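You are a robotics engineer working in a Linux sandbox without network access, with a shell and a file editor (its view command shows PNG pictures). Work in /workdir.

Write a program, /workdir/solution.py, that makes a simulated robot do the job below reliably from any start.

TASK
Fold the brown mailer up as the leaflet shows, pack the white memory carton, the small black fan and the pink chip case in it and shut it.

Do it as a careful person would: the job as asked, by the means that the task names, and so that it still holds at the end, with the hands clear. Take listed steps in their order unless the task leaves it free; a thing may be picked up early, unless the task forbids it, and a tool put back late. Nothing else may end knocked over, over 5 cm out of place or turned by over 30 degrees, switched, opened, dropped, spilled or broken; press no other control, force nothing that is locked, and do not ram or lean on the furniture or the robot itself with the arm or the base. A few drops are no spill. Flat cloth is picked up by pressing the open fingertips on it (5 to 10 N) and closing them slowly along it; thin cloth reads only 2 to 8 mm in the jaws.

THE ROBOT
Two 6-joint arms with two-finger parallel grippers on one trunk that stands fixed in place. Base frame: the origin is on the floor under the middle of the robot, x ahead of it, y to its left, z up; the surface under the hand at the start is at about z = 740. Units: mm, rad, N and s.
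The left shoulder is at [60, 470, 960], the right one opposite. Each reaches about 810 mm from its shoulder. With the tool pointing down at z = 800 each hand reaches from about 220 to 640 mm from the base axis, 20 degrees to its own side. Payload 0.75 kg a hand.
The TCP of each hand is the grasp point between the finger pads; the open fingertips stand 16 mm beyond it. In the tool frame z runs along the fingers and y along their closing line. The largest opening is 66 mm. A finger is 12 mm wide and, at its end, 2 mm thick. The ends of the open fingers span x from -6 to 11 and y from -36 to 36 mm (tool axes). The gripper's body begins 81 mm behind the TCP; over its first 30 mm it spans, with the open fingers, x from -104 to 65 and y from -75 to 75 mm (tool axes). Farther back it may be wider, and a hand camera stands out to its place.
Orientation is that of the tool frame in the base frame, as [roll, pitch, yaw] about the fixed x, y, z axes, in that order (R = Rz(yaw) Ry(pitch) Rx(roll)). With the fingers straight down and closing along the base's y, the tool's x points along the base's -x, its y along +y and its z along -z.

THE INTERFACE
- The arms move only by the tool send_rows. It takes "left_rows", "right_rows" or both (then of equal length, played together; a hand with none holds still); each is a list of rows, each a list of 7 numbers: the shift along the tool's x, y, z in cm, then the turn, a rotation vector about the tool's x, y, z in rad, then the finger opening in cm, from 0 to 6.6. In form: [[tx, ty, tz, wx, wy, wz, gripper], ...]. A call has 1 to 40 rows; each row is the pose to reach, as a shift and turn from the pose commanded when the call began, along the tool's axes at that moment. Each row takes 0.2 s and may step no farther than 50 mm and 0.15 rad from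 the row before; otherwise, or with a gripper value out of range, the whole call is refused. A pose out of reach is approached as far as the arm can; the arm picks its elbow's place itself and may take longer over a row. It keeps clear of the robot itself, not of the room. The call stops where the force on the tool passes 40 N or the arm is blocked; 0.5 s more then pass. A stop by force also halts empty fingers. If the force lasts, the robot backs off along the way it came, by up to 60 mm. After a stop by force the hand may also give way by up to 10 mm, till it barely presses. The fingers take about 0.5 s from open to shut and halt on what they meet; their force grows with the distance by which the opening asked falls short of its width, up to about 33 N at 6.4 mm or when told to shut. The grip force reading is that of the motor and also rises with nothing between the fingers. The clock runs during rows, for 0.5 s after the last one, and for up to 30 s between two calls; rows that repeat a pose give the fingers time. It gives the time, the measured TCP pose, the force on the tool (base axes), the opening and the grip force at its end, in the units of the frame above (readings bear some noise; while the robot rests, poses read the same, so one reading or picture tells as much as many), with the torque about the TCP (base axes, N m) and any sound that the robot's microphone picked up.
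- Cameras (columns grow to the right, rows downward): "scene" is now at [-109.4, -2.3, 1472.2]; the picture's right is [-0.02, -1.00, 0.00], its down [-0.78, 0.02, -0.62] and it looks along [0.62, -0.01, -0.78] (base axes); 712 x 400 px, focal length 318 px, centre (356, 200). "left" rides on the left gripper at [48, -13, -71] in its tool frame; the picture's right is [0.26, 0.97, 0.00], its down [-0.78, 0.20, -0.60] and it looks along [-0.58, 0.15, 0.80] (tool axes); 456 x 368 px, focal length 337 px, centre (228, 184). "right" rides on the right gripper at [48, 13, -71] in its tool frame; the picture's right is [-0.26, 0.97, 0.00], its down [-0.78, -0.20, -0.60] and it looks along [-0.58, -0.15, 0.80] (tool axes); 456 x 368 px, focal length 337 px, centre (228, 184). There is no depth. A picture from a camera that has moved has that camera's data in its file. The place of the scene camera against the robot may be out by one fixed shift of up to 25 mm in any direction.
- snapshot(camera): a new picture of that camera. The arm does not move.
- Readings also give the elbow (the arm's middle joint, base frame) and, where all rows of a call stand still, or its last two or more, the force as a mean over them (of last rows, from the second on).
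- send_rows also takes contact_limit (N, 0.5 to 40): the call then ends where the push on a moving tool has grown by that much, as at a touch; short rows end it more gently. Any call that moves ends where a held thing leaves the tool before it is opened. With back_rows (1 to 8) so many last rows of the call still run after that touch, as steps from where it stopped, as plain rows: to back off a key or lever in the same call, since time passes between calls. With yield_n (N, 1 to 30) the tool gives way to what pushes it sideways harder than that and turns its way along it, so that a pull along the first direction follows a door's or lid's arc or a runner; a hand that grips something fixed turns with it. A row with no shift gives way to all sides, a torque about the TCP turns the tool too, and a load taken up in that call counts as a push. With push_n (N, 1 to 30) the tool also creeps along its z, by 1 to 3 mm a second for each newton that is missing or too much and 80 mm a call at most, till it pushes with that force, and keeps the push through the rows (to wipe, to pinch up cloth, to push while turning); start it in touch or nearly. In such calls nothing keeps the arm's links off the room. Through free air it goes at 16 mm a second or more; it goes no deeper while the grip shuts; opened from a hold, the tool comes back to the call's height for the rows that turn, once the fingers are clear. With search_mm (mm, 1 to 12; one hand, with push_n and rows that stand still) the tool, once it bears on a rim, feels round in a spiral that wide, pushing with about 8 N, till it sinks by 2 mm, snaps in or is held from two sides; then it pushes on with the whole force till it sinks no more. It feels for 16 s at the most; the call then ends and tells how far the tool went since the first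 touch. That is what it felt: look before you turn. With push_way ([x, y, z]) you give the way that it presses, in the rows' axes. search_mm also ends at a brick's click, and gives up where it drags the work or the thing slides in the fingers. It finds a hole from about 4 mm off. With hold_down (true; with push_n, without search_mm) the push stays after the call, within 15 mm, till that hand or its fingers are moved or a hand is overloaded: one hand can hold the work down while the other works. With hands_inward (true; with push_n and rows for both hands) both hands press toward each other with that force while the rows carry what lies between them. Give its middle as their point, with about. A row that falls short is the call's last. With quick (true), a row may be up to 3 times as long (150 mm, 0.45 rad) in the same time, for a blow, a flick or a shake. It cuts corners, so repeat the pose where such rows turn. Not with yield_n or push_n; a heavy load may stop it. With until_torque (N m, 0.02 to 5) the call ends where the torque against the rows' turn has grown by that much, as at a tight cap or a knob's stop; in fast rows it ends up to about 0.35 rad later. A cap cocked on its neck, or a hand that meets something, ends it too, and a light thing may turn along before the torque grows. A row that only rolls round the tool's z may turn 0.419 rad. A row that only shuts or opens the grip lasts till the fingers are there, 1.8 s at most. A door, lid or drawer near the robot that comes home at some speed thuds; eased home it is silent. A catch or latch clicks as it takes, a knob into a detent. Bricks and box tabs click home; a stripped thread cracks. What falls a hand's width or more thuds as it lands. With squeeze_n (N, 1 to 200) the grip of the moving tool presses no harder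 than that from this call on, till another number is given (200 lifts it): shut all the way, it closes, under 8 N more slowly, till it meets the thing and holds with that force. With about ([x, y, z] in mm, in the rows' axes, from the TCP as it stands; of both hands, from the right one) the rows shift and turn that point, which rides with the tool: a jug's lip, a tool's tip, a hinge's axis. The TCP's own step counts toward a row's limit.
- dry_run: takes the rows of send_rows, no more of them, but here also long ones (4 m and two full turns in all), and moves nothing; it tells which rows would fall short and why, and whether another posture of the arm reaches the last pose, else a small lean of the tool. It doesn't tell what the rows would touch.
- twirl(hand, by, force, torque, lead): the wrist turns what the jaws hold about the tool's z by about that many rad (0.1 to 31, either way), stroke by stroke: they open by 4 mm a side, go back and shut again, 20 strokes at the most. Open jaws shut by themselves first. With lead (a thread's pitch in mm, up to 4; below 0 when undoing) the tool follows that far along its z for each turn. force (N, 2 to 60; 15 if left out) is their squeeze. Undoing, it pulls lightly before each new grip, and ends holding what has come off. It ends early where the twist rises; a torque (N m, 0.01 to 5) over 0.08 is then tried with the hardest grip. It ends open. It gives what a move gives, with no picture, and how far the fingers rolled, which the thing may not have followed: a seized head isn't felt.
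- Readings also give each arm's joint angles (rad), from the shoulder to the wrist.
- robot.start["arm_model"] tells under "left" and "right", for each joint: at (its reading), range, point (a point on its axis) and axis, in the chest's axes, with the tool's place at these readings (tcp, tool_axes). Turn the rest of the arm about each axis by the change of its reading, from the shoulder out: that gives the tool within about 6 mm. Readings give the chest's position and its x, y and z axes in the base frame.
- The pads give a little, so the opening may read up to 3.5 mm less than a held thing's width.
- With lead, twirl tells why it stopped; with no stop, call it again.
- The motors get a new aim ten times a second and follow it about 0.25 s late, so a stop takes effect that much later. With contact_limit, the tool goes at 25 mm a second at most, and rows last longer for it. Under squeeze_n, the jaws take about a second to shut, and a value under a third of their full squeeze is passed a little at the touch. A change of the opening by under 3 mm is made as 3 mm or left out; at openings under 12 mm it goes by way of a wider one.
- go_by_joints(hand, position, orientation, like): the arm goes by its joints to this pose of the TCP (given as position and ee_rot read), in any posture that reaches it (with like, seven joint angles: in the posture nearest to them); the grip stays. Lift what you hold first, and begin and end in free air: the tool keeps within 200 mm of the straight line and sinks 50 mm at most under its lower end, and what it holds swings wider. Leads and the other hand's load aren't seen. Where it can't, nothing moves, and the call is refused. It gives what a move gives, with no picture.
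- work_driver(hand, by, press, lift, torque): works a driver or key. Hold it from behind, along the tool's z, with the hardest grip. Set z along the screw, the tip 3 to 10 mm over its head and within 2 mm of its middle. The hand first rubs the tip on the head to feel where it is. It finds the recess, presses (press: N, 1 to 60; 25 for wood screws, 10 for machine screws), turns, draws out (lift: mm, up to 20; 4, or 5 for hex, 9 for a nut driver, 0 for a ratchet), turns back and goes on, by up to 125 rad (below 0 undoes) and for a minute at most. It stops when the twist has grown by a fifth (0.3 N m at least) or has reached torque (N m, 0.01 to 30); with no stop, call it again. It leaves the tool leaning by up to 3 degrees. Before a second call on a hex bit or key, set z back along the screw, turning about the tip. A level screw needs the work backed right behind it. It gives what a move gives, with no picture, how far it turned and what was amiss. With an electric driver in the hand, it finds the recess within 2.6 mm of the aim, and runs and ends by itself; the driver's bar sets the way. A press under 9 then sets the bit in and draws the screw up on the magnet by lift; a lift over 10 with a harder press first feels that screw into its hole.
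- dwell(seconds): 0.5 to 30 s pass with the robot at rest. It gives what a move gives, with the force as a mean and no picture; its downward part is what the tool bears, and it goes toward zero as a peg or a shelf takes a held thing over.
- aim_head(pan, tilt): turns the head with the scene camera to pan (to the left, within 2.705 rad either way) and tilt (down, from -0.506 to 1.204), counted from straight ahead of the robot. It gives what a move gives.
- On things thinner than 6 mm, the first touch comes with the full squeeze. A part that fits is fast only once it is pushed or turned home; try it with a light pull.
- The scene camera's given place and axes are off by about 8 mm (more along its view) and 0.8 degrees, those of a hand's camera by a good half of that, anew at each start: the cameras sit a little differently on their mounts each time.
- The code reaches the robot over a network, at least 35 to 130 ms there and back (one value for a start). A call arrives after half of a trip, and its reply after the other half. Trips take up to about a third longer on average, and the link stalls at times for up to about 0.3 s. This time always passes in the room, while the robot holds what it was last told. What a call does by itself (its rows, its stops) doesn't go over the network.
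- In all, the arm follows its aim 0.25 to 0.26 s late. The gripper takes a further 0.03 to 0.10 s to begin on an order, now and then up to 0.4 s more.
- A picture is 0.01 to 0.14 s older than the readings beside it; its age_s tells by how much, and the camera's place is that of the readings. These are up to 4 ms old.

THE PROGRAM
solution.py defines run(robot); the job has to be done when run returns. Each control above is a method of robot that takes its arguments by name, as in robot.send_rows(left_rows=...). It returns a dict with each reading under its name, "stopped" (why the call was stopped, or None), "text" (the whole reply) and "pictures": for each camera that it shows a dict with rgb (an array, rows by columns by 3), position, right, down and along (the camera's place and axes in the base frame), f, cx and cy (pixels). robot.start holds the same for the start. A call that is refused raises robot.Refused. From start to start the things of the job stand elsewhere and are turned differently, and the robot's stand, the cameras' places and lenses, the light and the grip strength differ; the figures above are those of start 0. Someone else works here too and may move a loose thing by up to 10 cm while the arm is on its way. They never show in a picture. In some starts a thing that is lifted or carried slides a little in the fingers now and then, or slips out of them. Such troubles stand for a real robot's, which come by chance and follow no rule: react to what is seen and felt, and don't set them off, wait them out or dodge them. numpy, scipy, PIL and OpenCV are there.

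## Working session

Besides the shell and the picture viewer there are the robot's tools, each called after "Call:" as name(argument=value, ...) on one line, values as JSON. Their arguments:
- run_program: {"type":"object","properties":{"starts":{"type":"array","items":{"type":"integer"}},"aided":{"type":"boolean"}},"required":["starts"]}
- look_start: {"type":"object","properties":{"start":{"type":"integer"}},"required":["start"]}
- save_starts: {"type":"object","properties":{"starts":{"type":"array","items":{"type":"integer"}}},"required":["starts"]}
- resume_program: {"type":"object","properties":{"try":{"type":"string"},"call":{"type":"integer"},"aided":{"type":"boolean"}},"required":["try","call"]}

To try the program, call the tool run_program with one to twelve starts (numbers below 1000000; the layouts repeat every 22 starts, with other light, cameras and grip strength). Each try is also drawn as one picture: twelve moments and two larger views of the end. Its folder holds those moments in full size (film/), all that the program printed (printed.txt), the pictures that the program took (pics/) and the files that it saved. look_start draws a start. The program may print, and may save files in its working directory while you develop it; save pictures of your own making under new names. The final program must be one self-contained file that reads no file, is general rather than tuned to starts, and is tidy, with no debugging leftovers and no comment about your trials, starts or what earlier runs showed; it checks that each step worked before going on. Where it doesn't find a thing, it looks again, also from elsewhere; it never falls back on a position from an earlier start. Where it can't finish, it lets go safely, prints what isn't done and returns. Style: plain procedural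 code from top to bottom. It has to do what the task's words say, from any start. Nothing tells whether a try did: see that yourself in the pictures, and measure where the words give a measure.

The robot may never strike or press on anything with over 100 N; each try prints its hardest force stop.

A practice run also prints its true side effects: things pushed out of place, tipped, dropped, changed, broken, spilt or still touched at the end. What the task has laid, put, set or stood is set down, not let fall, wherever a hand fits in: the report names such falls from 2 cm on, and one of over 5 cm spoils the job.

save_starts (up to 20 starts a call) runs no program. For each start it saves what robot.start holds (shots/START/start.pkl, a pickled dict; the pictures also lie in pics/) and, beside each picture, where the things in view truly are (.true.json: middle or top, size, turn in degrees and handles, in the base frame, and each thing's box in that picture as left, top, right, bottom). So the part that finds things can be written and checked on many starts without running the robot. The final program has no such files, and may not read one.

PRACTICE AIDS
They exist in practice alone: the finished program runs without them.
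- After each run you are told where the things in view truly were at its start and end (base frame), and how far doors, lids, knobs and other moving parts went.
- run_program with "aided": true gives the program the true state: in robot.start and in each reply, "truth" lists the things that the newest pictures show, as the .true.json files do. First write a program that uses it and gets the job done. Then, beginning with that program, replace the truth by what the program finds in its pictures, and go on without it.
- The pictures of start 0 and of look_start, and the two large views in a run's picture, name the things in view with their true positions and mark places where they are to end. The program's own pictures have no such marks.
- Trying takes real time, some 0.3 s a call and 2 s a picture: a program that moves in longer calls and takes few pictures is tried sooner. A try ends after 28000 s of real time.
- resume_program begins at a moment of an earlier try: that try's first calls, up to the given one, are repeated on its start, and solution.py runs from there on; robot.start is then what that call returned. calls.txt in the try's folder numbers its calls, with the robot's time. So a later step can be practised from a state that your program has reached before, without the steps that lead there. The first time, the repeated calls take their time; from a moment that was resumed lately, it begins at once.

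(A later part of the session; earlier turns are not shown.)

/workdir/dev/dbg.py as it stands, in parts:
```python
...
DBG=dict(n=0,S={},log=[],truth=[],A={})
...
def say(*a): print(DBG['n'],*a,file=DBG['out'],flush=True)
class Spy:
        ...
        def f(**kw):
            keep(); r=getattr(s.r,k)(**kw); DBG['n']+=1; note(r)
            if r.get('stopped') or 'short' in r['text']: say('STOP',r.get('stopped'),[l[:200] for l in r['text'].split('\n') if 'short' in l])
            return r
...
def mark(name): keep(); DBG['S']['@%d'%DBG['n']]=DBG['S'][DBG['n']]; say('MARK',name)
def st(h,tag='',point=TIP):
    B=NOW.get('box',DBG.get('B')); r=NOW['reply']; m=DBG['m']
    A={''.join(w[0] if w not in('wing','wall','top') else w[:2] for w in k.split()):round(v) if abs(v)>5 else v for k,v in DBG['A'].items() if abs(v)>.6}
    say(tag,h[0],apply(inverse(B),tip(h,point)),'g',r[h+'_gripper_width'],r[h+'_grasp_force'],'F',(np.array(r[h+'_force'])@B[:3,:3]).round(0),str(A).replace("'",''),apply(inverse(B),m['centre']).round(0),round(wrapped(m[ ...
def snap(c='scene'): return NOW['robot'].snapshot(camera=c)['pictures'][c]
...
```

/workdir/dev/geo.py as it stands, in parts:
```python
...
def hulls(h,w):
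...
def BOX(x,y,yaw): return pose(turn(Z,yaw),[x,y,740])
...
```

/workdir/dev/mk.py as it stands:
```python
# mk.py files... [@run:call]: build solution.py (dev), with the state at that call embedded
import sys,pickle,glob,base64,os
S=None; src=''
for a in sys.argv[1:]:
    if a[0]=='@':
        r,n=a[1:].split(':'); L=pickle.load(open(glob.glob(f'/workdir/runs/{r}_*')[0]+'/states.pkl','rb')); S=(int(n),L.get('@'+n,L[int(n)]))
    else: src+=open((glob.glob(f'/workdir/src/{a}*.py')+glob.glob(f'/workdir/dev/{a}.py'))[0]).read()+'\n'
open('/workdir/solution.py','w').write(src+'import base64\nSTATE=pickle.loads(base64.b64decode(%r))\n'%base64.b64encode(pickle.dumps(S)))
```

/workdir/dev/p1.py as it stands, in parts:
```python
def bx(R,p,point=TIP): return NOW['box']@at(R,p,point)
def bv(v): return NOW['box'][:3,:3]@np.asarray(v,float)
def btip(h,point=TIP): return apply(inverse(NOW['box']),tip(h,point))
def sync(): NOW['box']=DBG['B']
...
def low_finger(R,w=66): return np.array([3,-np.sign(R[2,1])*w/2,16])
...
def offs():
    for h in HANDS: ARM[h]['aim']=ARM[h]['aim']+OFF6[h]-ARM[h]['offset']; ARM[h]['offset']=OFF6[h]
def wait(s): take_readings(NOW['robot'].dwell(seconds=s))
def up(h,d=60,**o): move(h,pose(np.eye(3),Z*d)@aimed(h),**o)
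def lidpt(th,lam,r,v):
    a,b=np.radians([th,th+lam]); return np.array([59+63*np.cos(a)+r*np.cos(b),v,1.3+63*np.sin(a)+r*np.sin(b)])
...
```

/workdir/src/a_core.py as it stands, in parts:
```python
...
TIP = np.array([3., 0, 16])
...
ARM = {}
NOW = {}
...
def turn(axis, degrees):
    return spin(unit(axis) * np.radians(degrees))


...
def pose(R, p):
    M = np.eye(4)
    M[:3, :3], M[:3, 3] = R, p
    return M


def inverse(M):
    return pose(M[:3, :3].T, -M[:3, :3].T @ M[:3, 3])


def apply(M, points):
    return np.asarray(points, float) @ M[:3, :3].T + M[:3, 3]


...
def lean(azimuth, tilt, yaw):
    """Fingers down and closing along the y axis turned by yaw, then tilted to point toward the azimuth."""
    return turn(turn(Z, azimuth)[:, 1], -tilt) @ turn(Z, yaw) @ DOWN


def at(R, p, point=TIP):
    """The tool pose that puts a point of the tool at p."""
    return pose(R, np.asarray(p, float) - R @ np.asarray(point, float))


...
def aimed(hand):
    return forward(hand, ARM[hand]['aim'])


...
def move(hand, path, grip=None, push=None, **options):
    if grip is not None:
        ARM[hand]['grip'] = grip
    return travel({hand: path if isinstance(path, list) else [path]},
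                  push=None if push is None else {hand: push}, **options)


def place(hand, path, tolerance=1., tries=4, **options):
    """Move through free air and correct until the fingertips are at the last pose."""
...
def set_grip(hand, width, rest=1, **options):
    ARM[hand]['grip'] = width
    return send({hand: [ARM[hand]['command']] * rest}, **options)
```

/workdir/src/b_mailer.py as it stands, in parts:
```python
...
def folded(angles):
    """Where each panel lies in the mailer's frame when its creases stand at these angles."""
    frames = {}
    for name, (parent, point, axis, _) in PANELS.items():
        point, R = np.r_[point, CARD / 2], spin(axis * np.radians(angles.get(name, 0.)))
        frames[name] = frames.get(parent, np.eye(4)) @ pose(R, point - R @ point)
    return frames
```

Call:
resume_program(try="027_start6", call=12, aided=true)

```text
start 6: the program ran to its end; ended at 145 s after 68 calls; force stops 1, the hardest at 46 N; side effects: mailer is still touched; mailer front is still touched; picture: runs/035_start6/film.png
truly, at the start (base frame, mm): brown mailer middle [341.0, 49.0, 741.0], turned -77.0 degrees; white memory carton middle [401.0, -261.0, 756.0], turned -85.0 degrees; brown mailer inside top [345.0, 50.0, 743.0], turned -77.0 degrees; small black fan middle [316.0, -269.0, 756.0], turned -81.0 degrees; pink chip case middle [482.0, -254.0, 756.0], turned -90.0 degrees; brown mailer front wall middle [253.0, 29.0, 741.0], turned to 0.0 degrees (shut 90.0, open 0.0); brown mailer left front ear middle [227.0, 148.0, 741.0], turned to -0.0 degrees (shut 90.0, open 0.0); brown mailer left outer wall middle [312.0, 176.0, 741.0], turned to -0.0 degrees (shut 90.0, open 0.0); brown mailer right front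 ear middle [280.0, -89.0, 741.0], turned to -0.0 degrees (shut 90.0, open 0.0); order board middle [401.0, -261.0, 744.0], turned -85.0 degrees; brown mailer back wall middle [429.0, 69.0, 741.0], turned to -0.0 degrees (shut 90.0, open 0.0); brown mailer right outer wall middle [369.0, -78.0, 741.0], turned to -0.0 degrees (shut 90.0, open 0.0); brown mailer left wall top middle [305.0, 210.0, 741.0], turned to 0.0 degrees (shut 90.0, open 0.0); brown mailer left back ear middle [401.0, 187.0, 741.0], turned to 0.0 degrees (shut 90.0, open 0.0); brown mailer right wall top middle [377.0, -112.0, 741.0], turned to 0.0 degrees (shut 90.0, open 0.0); brown mailer left inner wall middle [297.0, 243.0, 741.0], turned to 0.0 degrees (shut 90.0, open 0.0)
truly, at the end (base frame, mm): brown mailer middle [349.0, 16.0, 742.0], turned -79.0 degrees; white memory carton middle [403.0, -277.0, 756.0], turned -81.0 degrees; brown mailer inside top [353.0, 17.0, 743.0], turned -79.0 degrees; small black fan middle [319.0, -289.0, 756.0], turned -78.0 degrees; brown mailer front wall middle [261.0, -1.0, 742.0], turned to 0.1 degrees (shut 90.0, open 0.0); brown mailer left inner wall middle [311.0, 211.0, 742.0], turned to 0.0 degrees (shut 90.0, open 0.0); brown mailer left wall top middle [317.0, 178.0, 742.0], turned to -0.0 degrees (shut 90.0, open 0.0); brown mailer back wall middle [438.0, 34.0, 742.0], turned to -0.0 degrees (shut 90.0, open 0.0); brown mailer right front ear middle [285.0, -120.0, 742.0], turned to 0.0 degrees (shut 90.0, open 0.0); brown mailer right outer wall middle [375.0, -111.0, 742.0], turned to 0.1 degrees (shut 90.0, open 0.0); brown mailer left outer wall middle [324.0, 144.0, 742.0], turned to 0.0 degrees (shut 90.0, open 0.0); brown mailer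 left front ear middle [238.0, 118.0, 742.0], turned to 0.0 degrees (shut 90.0, open 0.0); brown mailer right wall top middle [381.0, -146.0, 742.0], turned to 0.2 degrees (shut 90.0, open 0.0); brown mailer left back ear middle [413.0, 152.0, 742.0], turned to 0.1 degrees (shut 90.0, open 0.0); brown mailer right back ear middle [460.0, -86.0, 742.0], turned to 0.1 degrees (shut 90.0, open 0.0); brown mailer right inner wall middle [388.0, -179.0, 742.0], turned to 0.2 degrees (shut 90.0, open 0.0)
truly, parts that move: brown mailer front wall turns from 90 (shut) to 0 (open) degrees: 0 at the start, 0 to 0.1 on the way, 0.1 at the end; brown mailer left front ear turns from 90 (shut) to 0 (open) degrees: -0 at the start, -0 to -0 on the way, 0 at the end; brown mailer left outer wall turns from 90 (shut) to 0 (open) degrees: -0 at the start, -0 to 9.1 on the way, 0 at the end; brown mailer right front ear turns from 90 (shut) to 0 (open) degrees: -0 at the start, -0 to -0 on the way, 0 at the end; brown mailer back wall turns from 90 (shut) to 0 (open) degrees: -0 at the start, -0 to -0 on the way, -0 at the end; brown mailer right outer wall turns from 90 (shut) to 0 (open) degrees: -0 at the start, -0 to 0.1 on the way, 0.1 at the end; brown mailer left wall top turns from 90 (shut) to 0 (open) degrees: 0 at the start, -0.2 to 8.1 on the way, -0 at the end; brown mailer left back ear turns from 90 (shut) to 0 (open) degrees: 0 at the start, 0 to 0.1 on the way, 0.1 at the end
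```

```bash
cd /workdir && W=400 ./o
```

```text
/workdir/runs/035_start6
21 base [  0.5 229.5   0.5] [  0.7 223.4   0.1] 41.4 [  0.4 223.6   5.5] [1.9, 0.7, 0.6] [-0.0, 6.3, 6.7] [  0.4 222.3  14.2] rest [0.0, 0.4, 0.5]
31 seat [  0.  230.4   0.2] [  0.2 224.2  -0.3] [  0.2 224.4  -0.3] [  0.2 224.2  -0.3] 45.9 [  0.2 223.5   5.6] [1.6, 1.5, 1.3] [-0.0, 7.2, 7.5] [  0.1 222.   14.9] rest [0.0, 0.4, 0.6]
37 STOP stopped in row 4 (left hand): the force on the tool passed its limit at 46 N (the readings are from after the stop); the commanded pose is now the measured one []
42 t12 seat [ -1.  233.2   0.2] [ -1.2 233.1  -0. ] [ -1.2 233.3  -0.1] [ -2.  224.9   1.3] 30.0 [  0.1 221.3   6.5] [1.7, 0.8, 0.7] [4.4, 2.8, 2.5] [-0.0, 0.4, 0.6] [  0.2 213.8  27.6] rest [-0.0, 0.4, 0.6]
54 roll [ -0.5 231.2  -0.2] [ -0.3 230.9  -0.3] 51.1 [ -0.9 219.4   7.4] [2.2, 1.1, 0.8] [  2.2 213.2   9.4] [2.5, 1.5, 1.2] [  3.4 206.4   7.1] [1.0, 1.9, 1.7] [0.3, 1.1, 1.2] [  2.8 208.8  21.1] rest [0.3, 1.1, 1.2]
69 corner [  0.1 230.3   1.4] [  0.2 229.6   1.5] [  0.6 229.8   1.4] [  0.4 229.6   1.3] 52.2 [ -0.4 221.5   7.9] [1.8, 1.3, 1.1] [4.1, 3.6, 3.2] [6.2, 5.9, 5.4] [9.1, 8.1, 7.5] [  0.8 209.2  38.9] rest [0.2, -0.2, -0.1]
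79 t25 [ -1.  231.2   0.6] [ -1.5 218.6   4.2] [ -1.5 218.8   3.3] [ -1.4 218.8   3.3] 28.9 [  0.1 212.6  10.5] [0.0, -0.0, 0.0] [0.0, -0.0, 0.0] [  0.1 211.3  20.5] rest [0.0, -0.0, 0.0]
```

```bash
cd /workdir && cat > dev/e10.py <<'E'
def ang(): A=DBG['A']; return [A.get(k,0) for k in ('left outer wall','left wall top','left inner wall')]
def trial(tag,tilt=3,sq=8,k=0,F=1,top=60):
    h='left'; sync(); n=-Y; Rf=lambda a: lean(-90,a,0)
    R=Rf(tilt); t=low_finger(R); e=np.array([0,229.2+1.5,0])
    place(h,[bx(R,e+Z*30,t),bx(R,e+Z*8,t)],grip=66,squeeze_n=200); move(h,bx(R,e,t),step=6,push=-Z*F); p=btip(h,t); L=[p]
    lf=lambda: btip(h,low_finger(R,ARM[h]['width']))
    set_grip(h,36,squeeze_n=sq,rest=3); L+=[lf(),ARM[h]['width']]
    t=low_finger(R,36); p=p*[1,1,0]+15*n; r=p[1]-164.7
    P=lambda a,d=0: bx(Rf(tilt+min(45,k*a)),[0,164.7+(r-d)*np.cos(np.radians(a)),(r-d)*np.sin(np.radians(a))],t)
    for a in range(10,top+1,10):
        move(h,[P(a-5),P(a)],step=4 if k==0 else 8); R=Rf(tilt+min(45,k*a)); L+=['\n',a,lf(),ARM[h]['width'],ang()]
        if sum(ang())<a/3: break
    else:
        move(h,P(a,-16),step=4); L+=['\nrelaxed',lf(),ang()]
    move(h,P(a,-45),step=8); L+=['rest',ang(),apply(inverse(NOW['box']),DBG['m']['centre'])]
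    say(tag,*L); up(h,20)
def main(robot):
    h='left'; up(h,80,grip=66)
    move(h,bx(lean(-90,4,0),[0,200,60]))
    trial('base',top=40); trial('co',k=1.3)
E
python3 dev/mk.py a_ b_ dbg p1 e10 @027:12
```

```text
(no output)
```

Call:
resume_program(try="027_start6", call=12, aided=true)

```text
start 6: the program ran to its end; ended at 57 s after 19 calls; force stops 0; side effects: mailer is still touched; mailer front is still touched; picture: runs/036_start6/film.png
truly, at the start (base frame, mm): brown mailer middle [341.0, 49.0, 741.0], turned -77.0 degrees; white memory carton middle [401.0, -261.0, 756.0], turned -85.0 degrees; brown mailer inside top [345.0, 50.0, 743.0], turned -77.0 degrees; small black fan middle [316.0, -269.0, 756.0], turned -81.0 degrees; pink chip case middle [482.0, -254.0, 756.0], turned -90.0 degrees; brown mailer front wall middle [253.0, 29.0, 741.0], turned to 0.0 degrees (shut 90.0, open 0.0); brown mailer left front ear middle [227.0, 148.0, 741.0], turned to -0.0 degrees (shut 90.0, open 0.0); brown mailer left outer wall middle [312.0, 176.0, 741.0], turned to -0.0 degrees (shut 90.0, open 0.0); brown mailer right front ear middle [280.0, -89.0, 741.0], turned to -0.0 degrees (shut 90.0, open 0.0); order board middle [401.0, -261.0, 744.0], turned -85.0 degrees; brown mailer back wall middle [429.0, 69.0, 741.0], turned to -0.0 degrees (shut 90.0, open 0.0); brown mailer right outer wall middle [369.0, -78.0, 741.0], turned to -0.0 degrees (shut 90.0, open 0.0); brown mailer left wall top middle [305.0, 210.0, 741.0], turned to 0.0 degrees (shut 90.0, open 0.0); brown mailer left back ear middle [401.0, 187.0, 741.0], turned to 0.0 degrees (shut 90.0, open 0.0); brown mailer right wall top middle [377.0, -112.0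, 741.0], turned to 0.0 degrees (shut 90.0, open 0.0); brown mailer left inner wall middle [297.0, 243.0, 741.0], turned to 0.0 degrees (shut 90.0, open 0.0)
truly, at the end (base frame, mm): brown mailer middle [341.0, 49.0, 741.0], turned -77.0 degrees; white memory carton middle [401.0, -261.0, 756.0], turned -85.0 degrees; brown mailer inside top [345.0, 50.0, 743.0], turned -77.0 degrees; small black fan middle [316.0, -269.0, 756.0], turned -81.0 degrees; brown mailer front wall middle [253.0, 30.0, 741.0], turned to 0.0 degrees (shut 90.0, open 0.0); brown mailer left inner wall middle [298.0, 244.0, 743.0], turned to 0.8 degrees (shut 90.0, open 0.0); brown mailer right outer wall middle [370.0, -77.0, 742.0], turned to 0.0 degrees (shut 90.0, open 0.0); brown mailer right front ear middle [281.0, -88.0, 742.0], turned to 0.0 degrees (shut 90.0, open 0.0); brown mailer left wall top middle [305.0, 210.0, 742.0], turned to 1.1 degrees (shut 90.0, open 0.0); brown mailer back wall middle [430.0, 69.0, 742.0], turned to -0.0 degrees (shut 90.0, open 0.0); brown mailer right wall top middle [377.0, -111.0, 742.0], turned to -0.0 degrees (shut 90.0, open 0.0); brown mailer left outer wall middle [313.0, 176.0, 742.0], turned to 0.3 degrees (shut 90.0, open 0.0); brown mailer right back ear middle [455.0, -49.0, 742.0], turned to 0.0 degrees (shut 90.0, open 0.0); brown mailer right inner wall middle [385.0, -145.0, 742.0], turned to -0.0 degrees (shut 90.0, open 0.0); brown mailer left front ear middle [228.0, 148.0, 742.0], turned to 0.0 degrees (shut 90.0, open 0.0); brown mailer left back ear middle [402.0, 187.0, 742.0], turned to -0.0 degrees (shut 90.0, open 0.0)
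truly, parts that move: brown mailer front wall turns from 90 (shut) to 0 (open) degrees: 0 at the start, 0 to 0 on the way, 0 at the end; brown mailer left front ear turns from 90 (shut) to 0 (open) degrees: -0 at the start, -0 to -0 on the way, 0 at the end; brown mailer left outer wall turns from 90 (shut) to 0 (open) degrees: -0 at the start, -0 to 2 on the way, 0.3 at the end; brown mailer right front ear turns from 90 (shut) to 0 (open) degrees: -0 at the start, -0 to -0 on the way, 0 at the end; brown mailer back wall turns from 90 (shut) to 0 (open) degrees: -0 at the start, -0 to -0 on the way, -0 at the end; brown mailer right outer wall turns from 90 (shut) to 0 (open) degrees: -0 at the start, -0 to -0 on the way, 0 at the end; brown mailer left wall top turns from 90 (shut) to 0 (open) degrees: 0 at the start, -0.2 to 1.1 on the way, 1.1 at the end; brown mailer left back ear turns from 90 (shut) to 0 (open) degrees: 0 at the start, 0 to 0 on the way, -0 at the end
```

```bash
cd /workdir && W=400 ./o
```

```text
/workdir/runs/036_start6
21 base [ -0.9 229.4   0.6] [ -0.4 224.1  -0.2] 51.1 
 10 [ -0.4 223.9   5.2] 41.1 [1.9, 0.7, 0.5] rest [0.3, 1.0, 0.8] [ 0. -0.  1.]
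30 co [  0.4 231.4  -0.1] [  0.2 224.1  -0.2] 48.1 
 10 [ -0.1 223.8   4.3] 37.7 [2.0, -0.2, 0.1] rest [0.3, 1.1, 0.8] [ 0. -0.  1.]
```

```bash
cd /workdir && sed -i 's/if sum(ang())<a\/3: break/if sum(ang())<a\/4 and a>10: break/; s/ARM\[h\]\[.width.\],ang()\]$/ARM[h]["width"],ang(),DBG["m"]["centre"][1]]/' dev/e10.py && python3 dev/mk.py a_ b_ dbg p1 e10 @027:12
```

```text
(no output)
```

Call:
resume_program(try="027_start6", call=12, aided=true)

```text
start 6: the program ran to its end; ended at 69 s after 26 calls; force stops 0; side effects: mailer is still touched; mailer front is still touched; picture: runs/037_start6/film.png
truly, at the start (base frame, mm): brown mailer middle [341.0, 49.0, 741.0], turned -77.0 degrees; white memory carton middle [401.0, -261.0, 756.0], turned -85.0 degrees; brown mailer inside top [345.0, 50.0, 743.0], turned -77.0 degrees; small black fan middle [316.0, -269.0, 756.0], turned -81.0 degrees; pink chip case middle [482.0, -254.0, 756.0], turned -90.0 degrees; brown mailer front wall middle [253.0, 29.0, 741.0], turned to 0.0 degrees (shut 90.0, open 0.0); brown mailer left front ear middle [227.0, 148.0, 741.0], turned to -0.0 degrees (shut 90.0, open 0.0); brown mailer left outer wall middle [312.0, 176.0, 741.0], turned to -0.0 degrees (shut 90.0, open 0.0); brown mailer right front ear middle [280.0, -89.0, 741.0], turned to -0.0 degrees (shut 90.0, open 0.0); order board middle [401.0, -261.0, 744.0], turned -85.0 degrees; brown mailer back wall middle [429.0, 69.0, 741.0], turned to -0.0 degrees (shut 90.0, open 0.0); brown mailer right outer wall middle [369.0, -78.0, 741.0], turned to -0.0 degrees (shut 90.0, open 0.0); brown mailer left wall top middle [305.0, 210.0, 741.0], turned to 0.0 degrees (shut 90.0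, open 0.0); brown mailer left back ear middle [401.0, 187.0, 741.0], turned to 0.0 degrees (shut 90.0, open 0.0); brown mailer right wall top middle [377.0, -112.0, 741.0], turned to 0.0 degrees (shut 90.0, open 0.0); brown mailer left inner wall middle [297.0, 243.0, 741.0], turned to 0.0 degrees (shut 90.0, open 0.0)
truly, at the end (base frame, mm): brown mailer middle [342.0, 49.0, 741.0], turned -78.0 degrees; white memory carton middle [401.0, -261.0, 756.0], turned -85.0 degrees; brown mailer inside top [346.0, 50.0, 743.0], turned -78.0 degrees; small black fan middle [316.0, -269.0, 756.0], turned -81.0 degrees; brown mailer front wall middle [254.0, 29.0, 741.0], turned to 0.0 degrees (shut 90.0, open 0.0); brown mailer right outer wall middle [370.0, -78.0, 742.0], turned to 0.0 degrees (shut 90.0, open 0.0); brown mailer right front ear middle [281.0, -89.0, 742.0], turned to 0.0 degrees (shut 90.0, open 0.0); brown mailer left inner wall middle [299.0, 243.0, 750.0], turned to 10.4 degrees (shut 90.0, open 0.0); brown mailer back wall middle [431.0, 68.0, 741.0], turned to 0.0 degrees (shut 90.0, open 0.0); brown mailer right wall top middle [378.0, -112.0, 742.0], turned to -0.0 degrees (shut 90.0, open 0.0); brown mailer left wall top middle [307.0, 210.0, 743.0], turned to -0.0 degrees (shut 90.0, open 0.0); brown mailer right back ear middle [455.0, -50.0, 742.0], turned to 0.0 degrees (shut 90.0, open 0.0); brown mailer left outer wall middle [314.0, 176.0, 742.0], turned to 1.4 degrees (shut 90.0, open 0.0); brown mailer right inner wall middle [385.0, -146.0, 742.0], turned to -0.0 degrees (shut 90.0, open 0.0); brown mailer left front ear middle [229.0, 148.0, 742.0], turned to 0.0 degrees (shut 90.0, open 0.0); brown mailer left back ear middle [403.0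, 186.0, 742.0], turned to -0.0 degrees (shut 90.0, open 0.0)
truly, parts that move: brown mailer front wall turns from 90 (shut) to 0 (open) degrees: 0 at the start, 0 to 0 on the way, 0 at the end; brown mailer left front ear turns from 90 (shut) to 0 (open) degrees: -0 at the start, -0 to -0 on the way, 0 at the end; brown mailer left outer wall turns from 90 (shut) to 0 (open) degrees: -0 at the start, -0.1 to 17.5 on the way, 1.4 at the end; brown mailer right front ear turns from 90 (shut) to 0 (open) degrees: -0 at the start, -0 to -0 on the way, 0 at the end; brown mailer back wall turns from 90 (shut) to 0 (open) degrees: -0 at the start, -0 to -0 on the way, 0 at the end; brown mailer right outer wall turns from 90 (shut) to 0 (open) degrees: -0 at the start, -0 to -0 on the way, 0 at the end; brown mailer left wall top turns from 90 (shut) to 0 (open) degrees: 0 at the start, -0.3 to 12.6 on the way, -0 at the end; brown mailer left back ear turns from 90 (shut) to 0 (open) degrees: 0 at the start, 0 to 0 on the way, -0 at the end
```

```bash
cd /workdir && W=400 ./o
```

```text
/workdir/runs/037_start6
25 base [  0.4 230.8   0. ] [  0.8 224.2  -0.1] 51.4 
 10 [  0.8 223.8   6.8] 41.4 [2.2, 1.0, 0.7] 49.0 
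 20 [  0.8 222.6  13.5] 37.4 [-0.0, 6.2, 6.3] 49.0 
 30 [  0.7 220.1  22.5] 37.4 [-0.0, 10.0, 10.4] 49.0 
 40 [  0.9 217.6  28.5] 37.7 [-0.0, 12.6, 13.9] 49.0 
relaxed [  0.9 217.   42.4] [0.3, -0.1, 0.4] rest [0.3, -0.1, 0.4] [ 0. -0.  1.]
37 co [ -2.8 232.8  -0.2] [ -1.6 224.   -0.2] 50.7 
 10 [ -1.3 223.6   4.6] 37.7 [1.3, 0.8, 1.0] 49.0 
 20 [ -0.6 221.6  13.4] 37.7 [-0.0, 5.6, 6.4] 49.0 
 30 [  0.2 219.8  21.8] 38.1 [-0.1, 8.3, 11.2] 49.0 
 40 [  1.2 214.5  31.2] 37.7 [-0.1, 8.8, 20.8] 49.0 
 50 [ -2.1 198.3  40.6] 36.3 [10.3, 6.9, 20.0] 49.0 
 60 [ -3.4 191.1  45.5] 36.3 [13.6, 8.1, 20.8] 49.0 
relaxed [ -2.8 198.3  59.6] [17.5, 6.9, 19.3] rest [1.4, -0.0, 10.4] [ 1.  -0.2  1. ]
```

```bash
cd /workdir && cat > dev/e10.py <<'E'
def main(robot):
    offs(); sync(); h='left'
    R=lean(199,4,109); t=low_finger(R); n=turn(Z,199)[:,0]
    p=btip(h,t)*[1,1,0]; set_grip(h,24,squeeze_n=10,rest=3); st(h,'closed',low_finger(R,ARM[h]['width'])); mark('closed')
    t=low_finger(R,24); p=p+21*n
    Rf=lambda a: lean(199,min(25,4+1.5*a),109)
    def P(a):
        r=np.interp(a,[0,10,35,75],[p[0]-59,p[0]-59,140,140]); c,s=turn(Z,a)[:2,0]
        return bx(Rf(a),[59+r*c,np.interp(a,[0,10,35],[p[1],p[1],110]),p[2]+r*s],t)
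    for A in ((3,6,9),(12,15),(18,21),(24,27),(30,33),(36,39),(42,45)):
        move(h,[P(a) for a in A],step=5,rest=0); st(h,A[-1],low_finger(Rf(A[-1]),ARM[h]['width']))
        if DBG['A']['back wall']+DBG['A']['lid']<3: break
    mark('up'); snap()
E
python3 dev/mk.py a_ b_ dbg p1 e10 @027:12
```

```text
(no output)
```

Call:
resume_program(try="027_start6", call=12, aided=true)

```text
start 6: the program ran to its end; ended at 37 s after 9 calls; force stops 0; side effects: mailer is still touched; mailer front is still touched; picture: runs/038_start6/film.png
truly, at the start (base frame, mm): brown mailer middle [341.0, 49.0, 741.0], turned -77.0 degrees; white memory carton middle [401.0, -261.0, 756.0], turned -85.0 degrees; brown mailer inside top [345.0, 50.0, 743.0], turned -77.0 degrees; small black fan middle [316.0, -269.0, 756.0], turned -81.0 degrees; pink chip case middle [482.0, -254.0, 756.0], turned -90.0 degrees; brown mailer front wall middle [253.0, 29.0, 741.0], turned to 0.0 degrees (shut 90.0, open 0.0); brown mailer left front ear middle [227.0, 148.0, 741.0], turned to -0.0 degrees (shut 90.0, open 0.0); brown mailer left outer wall middle [312.0, 176.0, 741.0], turned to -0.0 degrees (shut 90.0, open 0.0); brown mailer right front ear middle [280.0, -89.0, 741.0], turned to -0.0 degrees (shut 90.0, open 0.0); order board middle [401.0, -261.0, 744.0], turned -85.0 degrees; brown mailer back wall middle [429.0, 69.0, 741.0], turned to -0.0 degrees (shut 90.0, open 0.0); brown mailer right outer wall middle [369.0, -78.0, 741.0], turned to -0.0 degrees (shut 90.0, open 0.0); brown mailer left wall top middle [305.0, 210.0, 741.0], turned to 0.0 degrees (shut 90.0, open 0.0); brown mailer left back ear middle [401.0, 187.0, 741.0],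 turned to 0.0 degrees (shut 90.0, open 0.0); brown mailer right wall top middle [377.0, -112.0, 741.0], turned to 0.0 degrees (shut 90.0, open 0.0); brown mailer left inner wall middle [297.0, 243.0, 741.0], turned to 0.0 degrees (shut 90.0, open 0.0)
truly, at the end (base frame, mm): brown mailer middle [339.0, 50.0, 741.0], turned -77.0 degrees; white memory carton middle [401.0, -261.0, 756.0], turned -85.0 degrees; brown mailer inside top [343.0, 51.0, 743.0], turned -77.0 degrees; small black fan middle [316.0, -269.0, 756.0], turned -81.0 degrees; brown mailer front wall middle [252.0, 29.0, 741.0], turned to 0.0 degrees (shut 90.0, open 0.0); brown mailer right outer wall middle [370.0, -76.0, 742.0], turned to 0.0 degrees (shut 90.0, open 0.0); brown mailer right front ear middle [281.0, -89.0, 742.0], turned to 0.0 degrees (shut 90.0, open 0.0); brown mailer left lid wing middle [488.0, 199.0, 752.0], turned to -0.4 degrees (shut 90.0, open 0.0); brown mailer back wall middle [428.0, 71.0, 742.0], turned to -0.0 degrees (shut 90.0, open 0.0); brown mailer right wall top middle [378.0, -110.0, 742.0], turned to -0.0 degrees (shut 90.0, open 0.0); brown mailer left back ear middle [398.0, 189.0, 742.0], turned to 0.0 degrees (shut 90.0, open 0.0); brown mailer right back ear middle [454.0, -47.0, 742.0], turned to 0.0 degrees (shut 90.0, open 0.0); brown mailer lid middle [513.0, 92.0, 752.0], turned to 10.8 degrees (shut 90.0, open 0.0); brown mailer right inner wall middle [386.0, -144.0, 742.0], turned to -0.0 degrees (shut 90.0, open 0.0); brown mailer left front ear middle [225.0, 147.0, 742.0], turned to 0.0 degrees (shut 90.0, open 0.0); brown mailer left outer wall middle [309.0, 176.0, 742.0], turned to 0.0 degrees (shut 90.0, open 0.0)
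truly, parts that move: brown mailer front wall turns from 90 (shut) to 0 (open) degrees: 0 at the start, 0 to 0 on the way, 0 at the end; brown mailer left front ear turns from 90 (shut) to 0 (open) degrees: -0 at the start, -0 to -0 on the way, 0 at the end; brown mailer left outer wall turns from 90 (shut) to 0 (open) degrees: -0 at the start, -0 to -0 on the way, 0 at the end; brown mailer right front ear turns from 90 (shut) to 0 (open) degrees: -0 at the start, -0 to -0 on the way, 0 at the end; brown mailer back wall turns from 90 (shut) to 0 (open) degrees: -0 at the start, -0 to 13.6 on the way, -0 at the end; brown mailer right outer wall turns from 90 (shut) to 0 (open) degrees: -0 at the start, -0 to -0 on the way, 0 at the end; brown mailer left wall top turns from 90 (shut) to 0 (open) degrees: 0 at the start, 0 to 0 on the way, 0 at the end; brown mailer left back ear turns from 90 (shut) to 0 (open) degrees: 0 at the start, 0 to 0 on the way, 0 at the end
```

```bash
cd /workdir && W=400 ./o
```

```text
/workdir/runs/038_start6
13 closed l [219.5 113.2   2.6] g 33.7 8.5 F [4. 3. 3.] {l: 1.2} [-1.  0.  1.] 0 0
13 MARK closed
14 9 l [216.3 114.2  27.1] g 25.5 4.3 F [1. 7. 2.] {llwi: 3.8, l: 6, bwa: 5} [-1.  1.  1.] 0 0
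15 15 l [212.4 114.7  40.9] g 25.5 4.1 F [0. 8. 3.] {llwi: 6, l: 10, bwa: 8} [-1.  1.  1.] 0 0
16 21 l [206.3 115.5  55.9] g 25.2 3.1 F [18. -7. -3.] {llwi: 8, l: 12, bwa: 11} [-1.  1.  1.] 0 0
17 27 l [198.9 115.9  70.4] g 25.2 3.0 F [18. -6. -1.] {llwi: 10, bwa: 14, l: 18} [-2.  1.  1.] 0 0
18 33 l [188.4 115.9  81.7] g 25.2 2.2 F [17. -7.  0.] {llwi: 11, bwa: 11, l: 31} [-2.  1.  1.] 0 0
19 39 l [178.  115.9  89.8] g 24.8 1.7 F [15. -7. -1.] {llwi: 11, bwa: 10, l: 40} [-2.  1.  1.] 0 0
20 45 l [159.7 111.4  96.9] g 24.4 0.0 F [10. -8. -2.] {l: 11} [-2.  1.  1.] 0 0
20 MARK up
```

```bash
cd /workdir && cat > dev/e11.py <<'E'
def main(robot):
    sync(); h='left'; w=50
    Rf=lambda a: lean(np.interp(a,[20,80],[199,180]),np.interp(a,[40,90],[22,0]),np.interp(a,[20,80],[109,90]))
    t=low_finger(Rf(0),w); c=t-Z*16
    move(h,[bx(Rf(0),[225,113,70],t),bx(Rf(0),[226,113,3],t)],grip=w,squeeze_n=200); st(h,'down',t)
    th=lambda a: np.interp(a,[10,60,90],[0,10,14])
    P=lambda a: bx(Rf(a),lidpt(th(a),a-th(a),np.interp(a,[10,30,90],[96,94,94]),113),c)
    for A in ((11,15,20),(25,30,35,40),(50,60),(70,80,90)):
        move(h,[P(a) for a in A],step=10,rest=0); st(h,A[-1],c)
    mark('up'); snap()
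    R=lean(0,0,90); a=lidpt(14,76,94,113)
    move(h,[bx(R,a+[0,0,0],c),bx(R,a+[0,-65,0],c),bx(R,a+[0,-65,0],TIP-Z*8)],step=15); st(h,'over')
    set_grip(h,0,rest=2); st(h,'pinched'); mark('pinched')
    r=btip(h)[2]-lidpt(DBG['A']['back wall'],0,0,0)[2]; say('r',r)
    for A in ((20,30,40),(50,60,70),(80,90),(100,110)):
        move(h,[bx(R,lidpt(a,90-a,r,48)) for a in A],step=10); st(h,A[-1])
    mark('110'); snap()
E
python3 dev/mk.py a_ b_ dbg p1 e11 @038:20
```

```text
(no output)
```

Call:
resume_program(try="038_start6", call=20, aided=true)

```text
start 6: the program ran to its end; ended at 56 s after 13 calls; force stops 0; side effects: mailer is still touched; mailer front is still touched; mailer lid is still touched; mailer flap is still touched; picture: runs/039_start6/film.png
truly, at the start (base frame, mm): brown mailer middle [341.0, 49.0, 741.0], turned -77.0 degrees; white memory carton middle [401.0, -261.0, 756.0], turned -85.0 degrees; brown mailer inside top [345.0, 50.0, 743.0], turned -77.0 degrees; small black fan middle [316.0, -269.0, 756.0], turned -81.0 degrees; pink chip case middle [482.0, -254.0, 756.0], turned -90.0 degrees; brown mailer front wall middle [253.0, 29.0, 741.0], turned to 0.0 degrees (shut 90.0, open 0.0); brown mailer left front ear middle [227.0, 148.0, 741.0], turned to -0.0 degrees (shut 90.0, open 0.0); brown mailer left outer wall middle [312.0, 176.0, 741.0], turned to -0.0 degrees (shut 90.0, open 0.0); brown mailer right front ear middle [280.0, -89.0, 741.0], turned to -0.0 degrees (shut 90.0, open 0.0); order board middle [401.0, -261.0, 744.0], turned -85.0 degrees; brown mailer back wall middle [429.0, 69.0, 741.0], turned to -0.0 degrees (shut 90.0, open 0.0); brown mailer right outer wall middle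 [369.0, -78.0, 741.0], turned to -0.0 degrees (shut 90.0, open 0.0); brown mailer left wall top middle [305.0, 210.0, 741.0], turned to 0.0 degrees (shut 90.0, open 0.0); brown mailer left back ear middle [401.0, 187.0, 741.0], turned to 0.0 degrees (shut 90.0, open 0.0); brown mailer right wall top middle [377.0, -112.0, 741.0], turned to 0.0 degrees (shut 90.0, open 0.0); brown mailer left inner wall middle [297.0, 243.0, 741.0], turned to 0.0 degrees (shut 90.0, open 0.0)
truly, at the end (base frame, mm): brown mailer middle [340.0, 50.0, 741.0], turned -77.0 degrees; white memory carton middle [401.0, -261.0, 756.0], turned -85.0 degrees; brown mailer inside top [344.0, 51.0, 743.0], turned -77.0 degrees; small black fan middle [316.0, -269.0, 756.0], turned -81.0 degrees; brown mailer tuck flap middle [382.0, 60.0, 945.0], turned to -2.2 degrees (shut 90.0, open 0.0); brown mailer front wall middle [252.0, 30.0, 741.0], turned to 0.0 degrees (shut 90.0, open 0.0); brown mailer left lid wing middle [368.0, 171.0, 861.0], turned to 1.3 degrees (shut 90.0, open 0.0); brown mailer lid middle [394.0, 63.0, 861.0], turned to 15.3 degrees (shut 90.0, open 0.0); brown mailer right outer wall middle [370.0, -76.0, 742.0], turned to 0.0 degrees (shut 90.0, open 0.0); brown mailer right front ear middle [281.0, -88.0, 742.0], turned to 0.0 degrees (shut 90.0, open 0.0); brown mailer back wall middle [400.0, 65.0, 773.0], turned to 84.1 degrees (shut 90.0, open 0.0); brown mailer right back ear middle [428.0, -53.0, 772.0], turned to 0.0 degrees (shut 90.0, open 0.0); brown mailer right wall top middle [378.0, -110.0, 742.0], turned to -0.0 degrees (shut 90.0, open 0.0); brown mailer right lid wing middle [420.0, -44.0, 862.0], turned to -0.0 degrees (shut 90.0, open 0.0); brown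 mailer left back ear middle [372.0, 183.0, 772.0], turned to 0.0 degrees (shut 90.0, open 0.0); brown mailer right inner wall middle [386.0, -143.0, 742.0], turned to -0.0 degrees (shut 90.0, open 0.0)
truly, parts that move: brown mailer front wall turns from 90 (shut) to 0 (open) degrees: 0 at the start, 0 to 0.1 on the way, 0 at the end; brown mailer left front ear turns from 90 (shut) to 0 (open) degrees: -0 at the start, -0 to -0 on the way, 0 at the end; brown mailer left outer wall turns from 90 (shut) to 0 (open) degrees: -0 at the start, -0 to -0 on the way, 0 at the end; brown mailer right front ear turns from 90 (shut) to 0 (open) degrees: -0 at the start, -0 to -0 on the way, 0 at the end; brown mailer back wall turns from 90 (shut) to 0 (open) degrees: -0 at the start, -0 to 84.1 on the way, 84.1 at the end; brown mailer right outer wall turns from 90 (shut) to 0 (open) degrees: -0 at the start, -0 to -0 on the way, 0 at the end; brown mailer left wall top turns from 90 (shut) to 0 (open) degrees: 0 at the start, 0 to 0 on the way, -0 at the end; brown mailer left back ear turns from 90 (shut) to 0 (open) degrees: 0 at the start, 0 to 0 on the way, 0 at the end
```

```bash
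cd /workdir && W=400 ./o
```

```text
/workdir/runs/039_start6
21 down l [226.6 114.    3.1] g 50.3 0.1 F [-7.  4.  3.] {l: 11} [ 1. -0.  1.] 0 0
22 20 l [213.3 113.8  36.7] g 50.3 0.4 F [12. -7. -4.] {llwi: 2.3, l: 19, bwa: 0.9} [ 1. -0.  1.] 0 0
23 40 l [197.9 114.9  67.8] g 50.7 0.3 F [12. -8. -4.] {llwi: 4.2, l: 30, bwa: 6} [ 1. -0.  1.] 0 0
24 60 l [173.9 116.3  94.5] g 50.7 1.6 F [13. -8. -1.] {llwi: 8, l: 43, bwa: 12} [ 1. -0.  1.] 0 0
25 90 l [125.1 116.4 110.7] g 50.7 0.5 F [ 9. -7. -2.] {llwi: 9, bwa: 12, l: 74} [ 1. -0.  1.] 0 0
25 MARK up
27 over l [122.6  50.6 103.5] g 50.3 0.3 F [-5.  8. -1.] {tf: 2.2, llwi: 1.3, l: 70, bwa: 9} [ 1. -0.  1.] 0 0
28 pinched l [123.8  50.9 103.4] g 1.9 30.8 F [-6. 11.  1.] {tf: 1.2, llwi: 1.3, l: 81, bwa: 8} [ 1. -0.  1.] 0 0
28 MARK pinched
28 r 93.13994198365998
29 40 l [111.2  51.1 129.3] g 1.9 31.4 F [  8. -11.  -6.] {tf: 1.2, llwi: 1.3, l: 57, bwa: 33} [ 1. -0.  2.] 0 0
30 70 l [ 87.3  51.  148.6] g 1.9 31.0 F [ 10. -12.  -6.] {tf: 1.2, llwi: 1.3, l: 34, bwa: 59} [ 1. -0.  2.] 0 0
31 90 l [ 67.7  51.1 154. ] g 2.6 30.7 F [  9. -12.  -3.] {llwi: 1.3, l: 24, bwa: 72} [ 1. -0.  2.] 0 0
32 110 l [ 50.   51.  155.8] g 3.0 31.0 F [  9. -12.   1.] {tf: -2.2, llwi: 1.3, l: 15, bwa: 84} [ 1. -0.  1.] 0 0
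32 MARK 110
```

```bash
cd /workdir && cat > dev/e11.py <<'E'
def main(robot):
    sync(); h='left'; r=86
    set_grip(h,20,rest=2); move(h,bx(lean(0,0,90),[121,48,96])); set_grip(h,0,rest=2); st(h,'pinched'); mark('pinched')
    def P(a):
        ab=np.interp(a,[10,60],[90,78]); lag=np.interp(a,[10,80,105,130],[0,11,11,3])
        return bx(lean(180,90-ab+lag,90),lidpt(a,ab-a,r,48))
    for A in ((20,30,40),(50,60,70),(80,90),(100,),(110,),(120,)):
        move(h,[P(a) for a in A],step=10,push=bv(3*np.array([-np.sin(np.radians(A[-1])),0,np.cos(np.radians(A[-1]))]))); st(h,A[-1])
    mark('120'); snap()
    R=lean(55,30,55); move('right',[bx(R,[-28,-30,15]),bx(R,[-70,-110,70])]); st(h,'free')
    for A in ((130,),(140,),(148,)):
        move(h,[P(a) for a in A],step=10,push=-Z*5); st(h,A[-1])
    mark('148'); wait(10); st(h,'dwelt'); snap()
    move(h,[P(a) for a in (130,110)]+[bx(lean(180,20,90),lidpt(95,-25,r,48))],step=15); st(h,'back')
    set_grip(h,66,rest=2); st(h,'open'); move(h,aimed(h)@pose(np.eye(3),-Z*100)); st(h,'off'); mark('off'); snap()
E
python3 dev/mk.py a_ b_ dbg p1 e11 @039:28
```

```text
(no output)
```

Call:
resume_program(try="039_start6", call=28, aided=true)

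```text
start 6: the program ran to its end; ended at 82 s after 20 calls; force stops 0; side effects: none; picture: runs/040_start6/film.png
truly, at the start (base frame, mm): brown mailer middle [341.0, 49.0, 741.0], turned -77.0 degrees; white memory carton middle [401.0, -261.0, 756.0], turned -85.0 degrees; brown mailer inside top [345.0, 50.0, 743.0], turned -77.0 degrees; small black fan middle [316.0, -269.0, 756.0], turned -81.0 degrees; pink chip case middle [482.0, -254.0, 756.0], turned -90.0 degrees; brown mailer front wall middle [253.0, 29.0, 741.0], turned to 0.0 degrees (shut 90.0, open 0.0); brown mailer left front ear middle [227.0, 148.0, 741.0], turned to -0.0 degrees (shut 90.0, open 0.0); brown mailer left outer wall middle [312.0, 176.0, 741.0], turned to -0.0 degrees (shut 90.0, open 0.0); brown mailer right front ear middle [280.0, -89.0, 741.0], turned to -0.0 degrees (shut 90.0, open 0.0); order board middle [401.0, -261.0, 744.0], turned -85.0 degrees; brown mailer back wall middle [429.0, 69.0, 741.0], turned to -0.0 degrees (shut 90.0, open 0.0); brown mailer right outer wall middle [369.0, -78.0, 741.0], turned to -0.0 degrees (shut 90.0, open 0.0); brown mailer left wall top middle [305.0, 210.0, 741.0], turned to 0.0 degrees (shut 90.0, open 0.0); brown mailer left back ear middle [401.0, 187.0, 741.0], turned to 0.0 degrees (shut 90.0, open 0.0); brown mailer right wall top middle [377.0, -112.0, 741.0], turned to 0.0 degrees (shut 90.0, open 0.0); brown mailer left inner wall middle [297.0, 243.0, 741.0], turned to 0.0 degrees (shut 90.0, open 0.0)
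truly, at the end (base frame, mm): brown mailer middle [329.0, 46.0, 741.0], turned -77.0 degrees; white memory carton middle [401.0, -261.0, 756.0], turned -85.0 degrees; brown mailer inside top [333.0, 47.0, 743.0], turned -77.0 degrees; small black fan middle [316.0, -269.0, 756.0], turned -81.0 degrees; pink chip case middle [482.0, -254.0, 756.0], turned -90.0 degrees; brown mailer right front ear middle [269.0, -92.0, 742.0], turned to 0.0 degrees (shut 90.0, open 0.0); brown mailer tuck flap middle [484.0, 83.0, 917.0], turned to 0.2 degrees (shut 90.0, open 0.0); brown mailer right outer wall middle [358.0, -80.0, 742.0], turned to 0.0 degrees (shut 90.0, open 0.0); brown mailer right wall top middle [366.0, -114.0, 742.0], turned to -0.0 degrees (shut 90.0, open 0.0); brown mailer right inner wall middle [374.0, -148.0, 742.0], turned to -0.0 degrees (shut 90.0, open 0.0); brown mailer right back ear middle [421.0, -56.0, 771.0], turned to -0.9 degrees (shut 90.0, open 0.0); brown mailer front wall middle [241.0, 26.0, 742.0], turned to 0.2 degrees (shut 90.0, open 0.0); brown mailer left lid wing middle [410.0, 179.0, 849.0], turned to 1.2 degrees (shut 90.0, open 0.0); brown mailer lid middle [435.0, 71.0, 849.0], turned to -22.6 degrees (shut 90.0, open 0.0); brown mailer right lid wing middle [460.0, -36.0, 849.0], turned to -0.0 degrees (shut 90.0, open 0.0); brown mailer back wall middle [394.0, 62.0, 772.0], turned to 75.8 degrees (shut 90.0, open 0.0)
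truly, parts that move: brown mailer front wall turns from 90 (shut) to 0 (open) degrees: 0 at the start, 0 to 0.2 on the way, 0.2 at the end; brown mailer left front ear turns from 90 (shut) to 0 (open) degrees: -0 at the start, -0 to -0 on the way, 0 at the end; brown mailer left outer wall turns from 90 (shut) to 0 (open) degrees: -0 at the start, -0 to -0 on the way, 0 at the end; brown mailer right front ear turns from 90 (shut) to 0 (open) degrees: -0 at the start, -0 to -0 on the way, 0 at the end; brown mailer back wall turns from 90 (shut) to 0 (open) degrees: -0 at the start, -0 to 137.9 on the way, 75.8 at the end; brown mailer right outer wall turns from 90 (shut) to 0 (open) degrees: -0 at the start, -0 to 0.1 on the way, 0 at the end; brown mailer left wall top turns from 90 (shut) to 0 (open) degrees: 0 at the start, 0 to 0 on the way, -0 at the end; brown mailer left back ear turns from 90 (shut) to 0 (open) degrees: 0 at the start, -5 to 0 on the way, -0.9 at the end
```

```bash
cd /workdir && W=400 ./o
```

```text
/workdir/runs/040_start6
31 pinched l [126.2  50.   98.3] g 2.2 30.7 F [-2.  3.  3.] {tf: 1.4, llwi: 1.3, l: 81, bwa: 6} [0. 0. 1.] 0 0
31 MARK pinched
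32 40 l [122.3  49.8 128.5] g 2.2 31.1 F [-5. 11. -5.] {tf: 1.4, llwi: 1.3, l: 45, bwa: 36} [0. 0. 2.] 0 0
33 70 l [104.3  50.3 146.7] g 3.0 31.5 F [ 15. -12.  -2.] {tf: -2.5, llwi: 1.3, l: 12, bwa: 65} [0. 0. 1.] 0 0
34 90 l [ 82.2  50.3 151.8] g 3.0 30.9 F [ 14. -10.   2.] {tf: -2.2, llwi: 1.3, l: -14, bwa: 89} [0. 0. 1.] 0 0
35 100 l [ 70.5  50.1 150.8] g 3.0 30.8 F [13. -9.  2.] {tf: -1.8, llwi: 1.3, l: -25, bwa: 100} [0. 0. 1.] 0 0
36 110 l [ 59.3  50.3 148.7] g 3.0 30.7 F [11. -8.  3.] {tf: -1.7, llwi: 1.3, l: -33, bwa: 109} [0. 0. 1.] 0 0
37 120 l [ 49.1  50.  146.5] g 2.6 31.2 F [10. -7.  6.] {tf: -1.5, llwi: 1.3, l: -37, bwa: 116} [0. 0. 1.] 0 0
37 MARK 120
39 free l [ 46.6  48.5 147.3] g 1.9 31.4 F [ 7. -6.  4.] {tf: -1.5, llwi: 1.3, l: -37, bwa: 112} [-12.  -1.   1.] 0 0
40 130 l [ 40.8  48.6 144.7] g 1.9 31.0 F [ 5. -7. 11.] {tf: -1.5, llwi: 1.3, l: -42, bwa: 117} [-13.  -1.   1.] 0 0
41 140 l [ 31.4  48.6 135.8] g 1.9 30.9 F [ 3. -4. 10.] {tf: -1.5, llwi: 1.3, l: -57, bwa: 131} [-13.  -1.   1.] 0 0
42 148 l [ 26.8  48.3 130.7] g 1.9 31.3 F [ 4. -5. 13.] {tf: -1.5, llwi: 1.3, l: -64, bwa: 137, lbe: -2.1} [-13.  -1.   1.] 0 0
42 MARK 148
43 dwelt l [ 25.6  48.5 130.3] g 1.9 31.3 F [ 1. -1. 10.] {tf: -1.5, llwi: 1.2, l: -64, bwa: 138, lbe: -5.0} [-13.  -1.   1.] 0 0
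45 back l [ 84.2  48.1 148.5] g 1.9 31.3 F [-8.  9.  2.] {tf: -1.5, llwi: 1.2, l: -17, rbe: -0.9, bwa: 86, lbe: -0.9} [-13.  -1.   1.] 0 0
46 open l [ 85.9  49.7 145.8] g 65.9 0.0 F [-4.  5. -0.] {llwi: 1.2, l: -22, tf: -1.0, rbe: -0.9, bwa: 80, lbe: -0.9} [-12.  -1.   1.] 0 0
47 off l [121.4  47.5 242.8] g 65.9 0.1 F [-3.  3.  0.] {rbe: -0.9, llwi: 1.2, l: -23, bwa: 76} [-12.  -1.   1.] 0 0
47 MARK off
```

```bash
cd /workdir
cat > tmp/g2.py <<'E'
exec(open('/workdir/dev/geo.py').read())
import json,glob
def board(s):
    T=json.load(open(glob.glob(f'shots/{s}/pics/*scene.true.json')[0])); d={t['name']:t for t in T}; c=d['white memory carton']; m=d['brown mailer']
    return apply(pose(turn(Z,c['yaw']),[*c['centre'][:2],0]),[(65,145,0),(-65,145,0),(-65,-145,0),(65,-145,0)])[:,:2],m
foot=np.array([(u,s*v,0) for u,v in [(-122,0),(-122,95),(-119,123),(-104,150),(-60,162),(-53,232),(-25,232),(0,232),(25,232),(53,232),(60,162),(70,150)] for s in (1,-1)],float)
for s in range(20):
    P,m=board(s); H=ConvexHull(P).equations; out=[]
    for yaw in (0,-12,-24):
        best=None
        R=lean(0,25,80); M=at(R,[-118,20,20],low_finger(R,36)); pts=np.vstack([apply(M,e[2]) for k,e in hulls('left',36).items() if k[0]!='f'])
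        pts=pts[pts[:,2]<100]
        for x in range(320,430,5):
            if apply(BOX(x,0,yaw),pts)[:,0].min()<190: continue
            for y in range(60,300,5):
                B=BOX(x,y,yaw); f=apply(B,foot)[:,:2]
                if (f@H[:,:2].T+H[:,2]).max(1).min()<10 or f[:,0].min()<195: continue
                r=np.linalg.norm(apply(B,[25,-60,0])[:2]-[60,-470])
                if best is None or r<best[0]: best=(round(r),x,y)
        out.append(best)
    print(s,m['foot_top_z'][0],out)
E
python3 tmp/g2.py
```

```text
Traceback (most recent call last):
  File "/workdir/tmp/g2.py", line 8, in <module>
    P,m=board(s); H=ConvexHull(P).equations; out=[]
        ~~~~~^^^
  File "/workdir/tmp/g2.py", line 4, in board
    T=json.load(open(glob.glob(f'shots/{s}/pics/*scene.true.json')[0])); d={t['name']:t for t in T}; c=d['white memory carton']; m=d['brown mailer']
                                                                            ~^^^^^^^^
TypeError: string indices must be integers, not 'str'
```

```bash
cd /workdir && sed -i "s/d={t\['name'\]:t for t in T}/d={t['name']:t for t in T['things']}/" tmp/g2.py && python3 tmp/g2.py | paste - -
```

```text
0 740.0 [(701, 405, 185), (688, 400, 185), (666, 380, 180)]	1 740.0 [(701, 405, 185), (633, 400, 120), (564, 380, 60)]
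2 740.0 [(646, 405, 120), (629, 400, 115), (564, 380, 60)]	3 740.0 [(646, 405, 120), (633, 400, 120), (606, 380, 110)]
4 740.0 [(624, 415, 85), (626, 410, 105), (607, 390, 105)]	5 740.0 [(718, 405, 205), (679, 400, 175), (589, 380, 90)]
6 740.0 [(598, 405, 60), (584, 400, 60), (564, 380, 60)]	7 740.0 [(739, 405, 230), (637, 400, 125), (564, 380, 60)]
8 740.0 [(688, 405, 170), (675, 400, 170), (597, 380, 100)]	9 740.0 [(761, 405, 255), (740, 400, 245), (688, 380, 205)]
10 740.0 [(610, 405, 75), (584, 400, 60), (564, 380, 60)]	11 740.0 [(671, 405, 150), (604, 400, 85), (564, 380, 60)]
12 740.0 [(602, 405, 65), (591, 405, 65), (564, 380, 60)]	13 740.0 [(722, 405, 210), (697, 400, 195), (564, 380, 60)]
14 740.0 [(610, 405, 75), (596, 400, 75), (564, 380, 60)]	15 740.0 [(602, 405, 65), (584, 400, 60), (564, 380, 60)]
16 740.0 [(735, 405, 225), (723, 400, 225), (653, 380, 165)]	17 740.0 [(630, 405, 100), (621, 400, 105), (606, 380, 110)]
18 740.0 [(712, 410, 195), (688, 400, 185), (584, 380, 85)]	19 740.0 [(598, 405, 60), (584, 400, 60), (564, 380, 60)]
```

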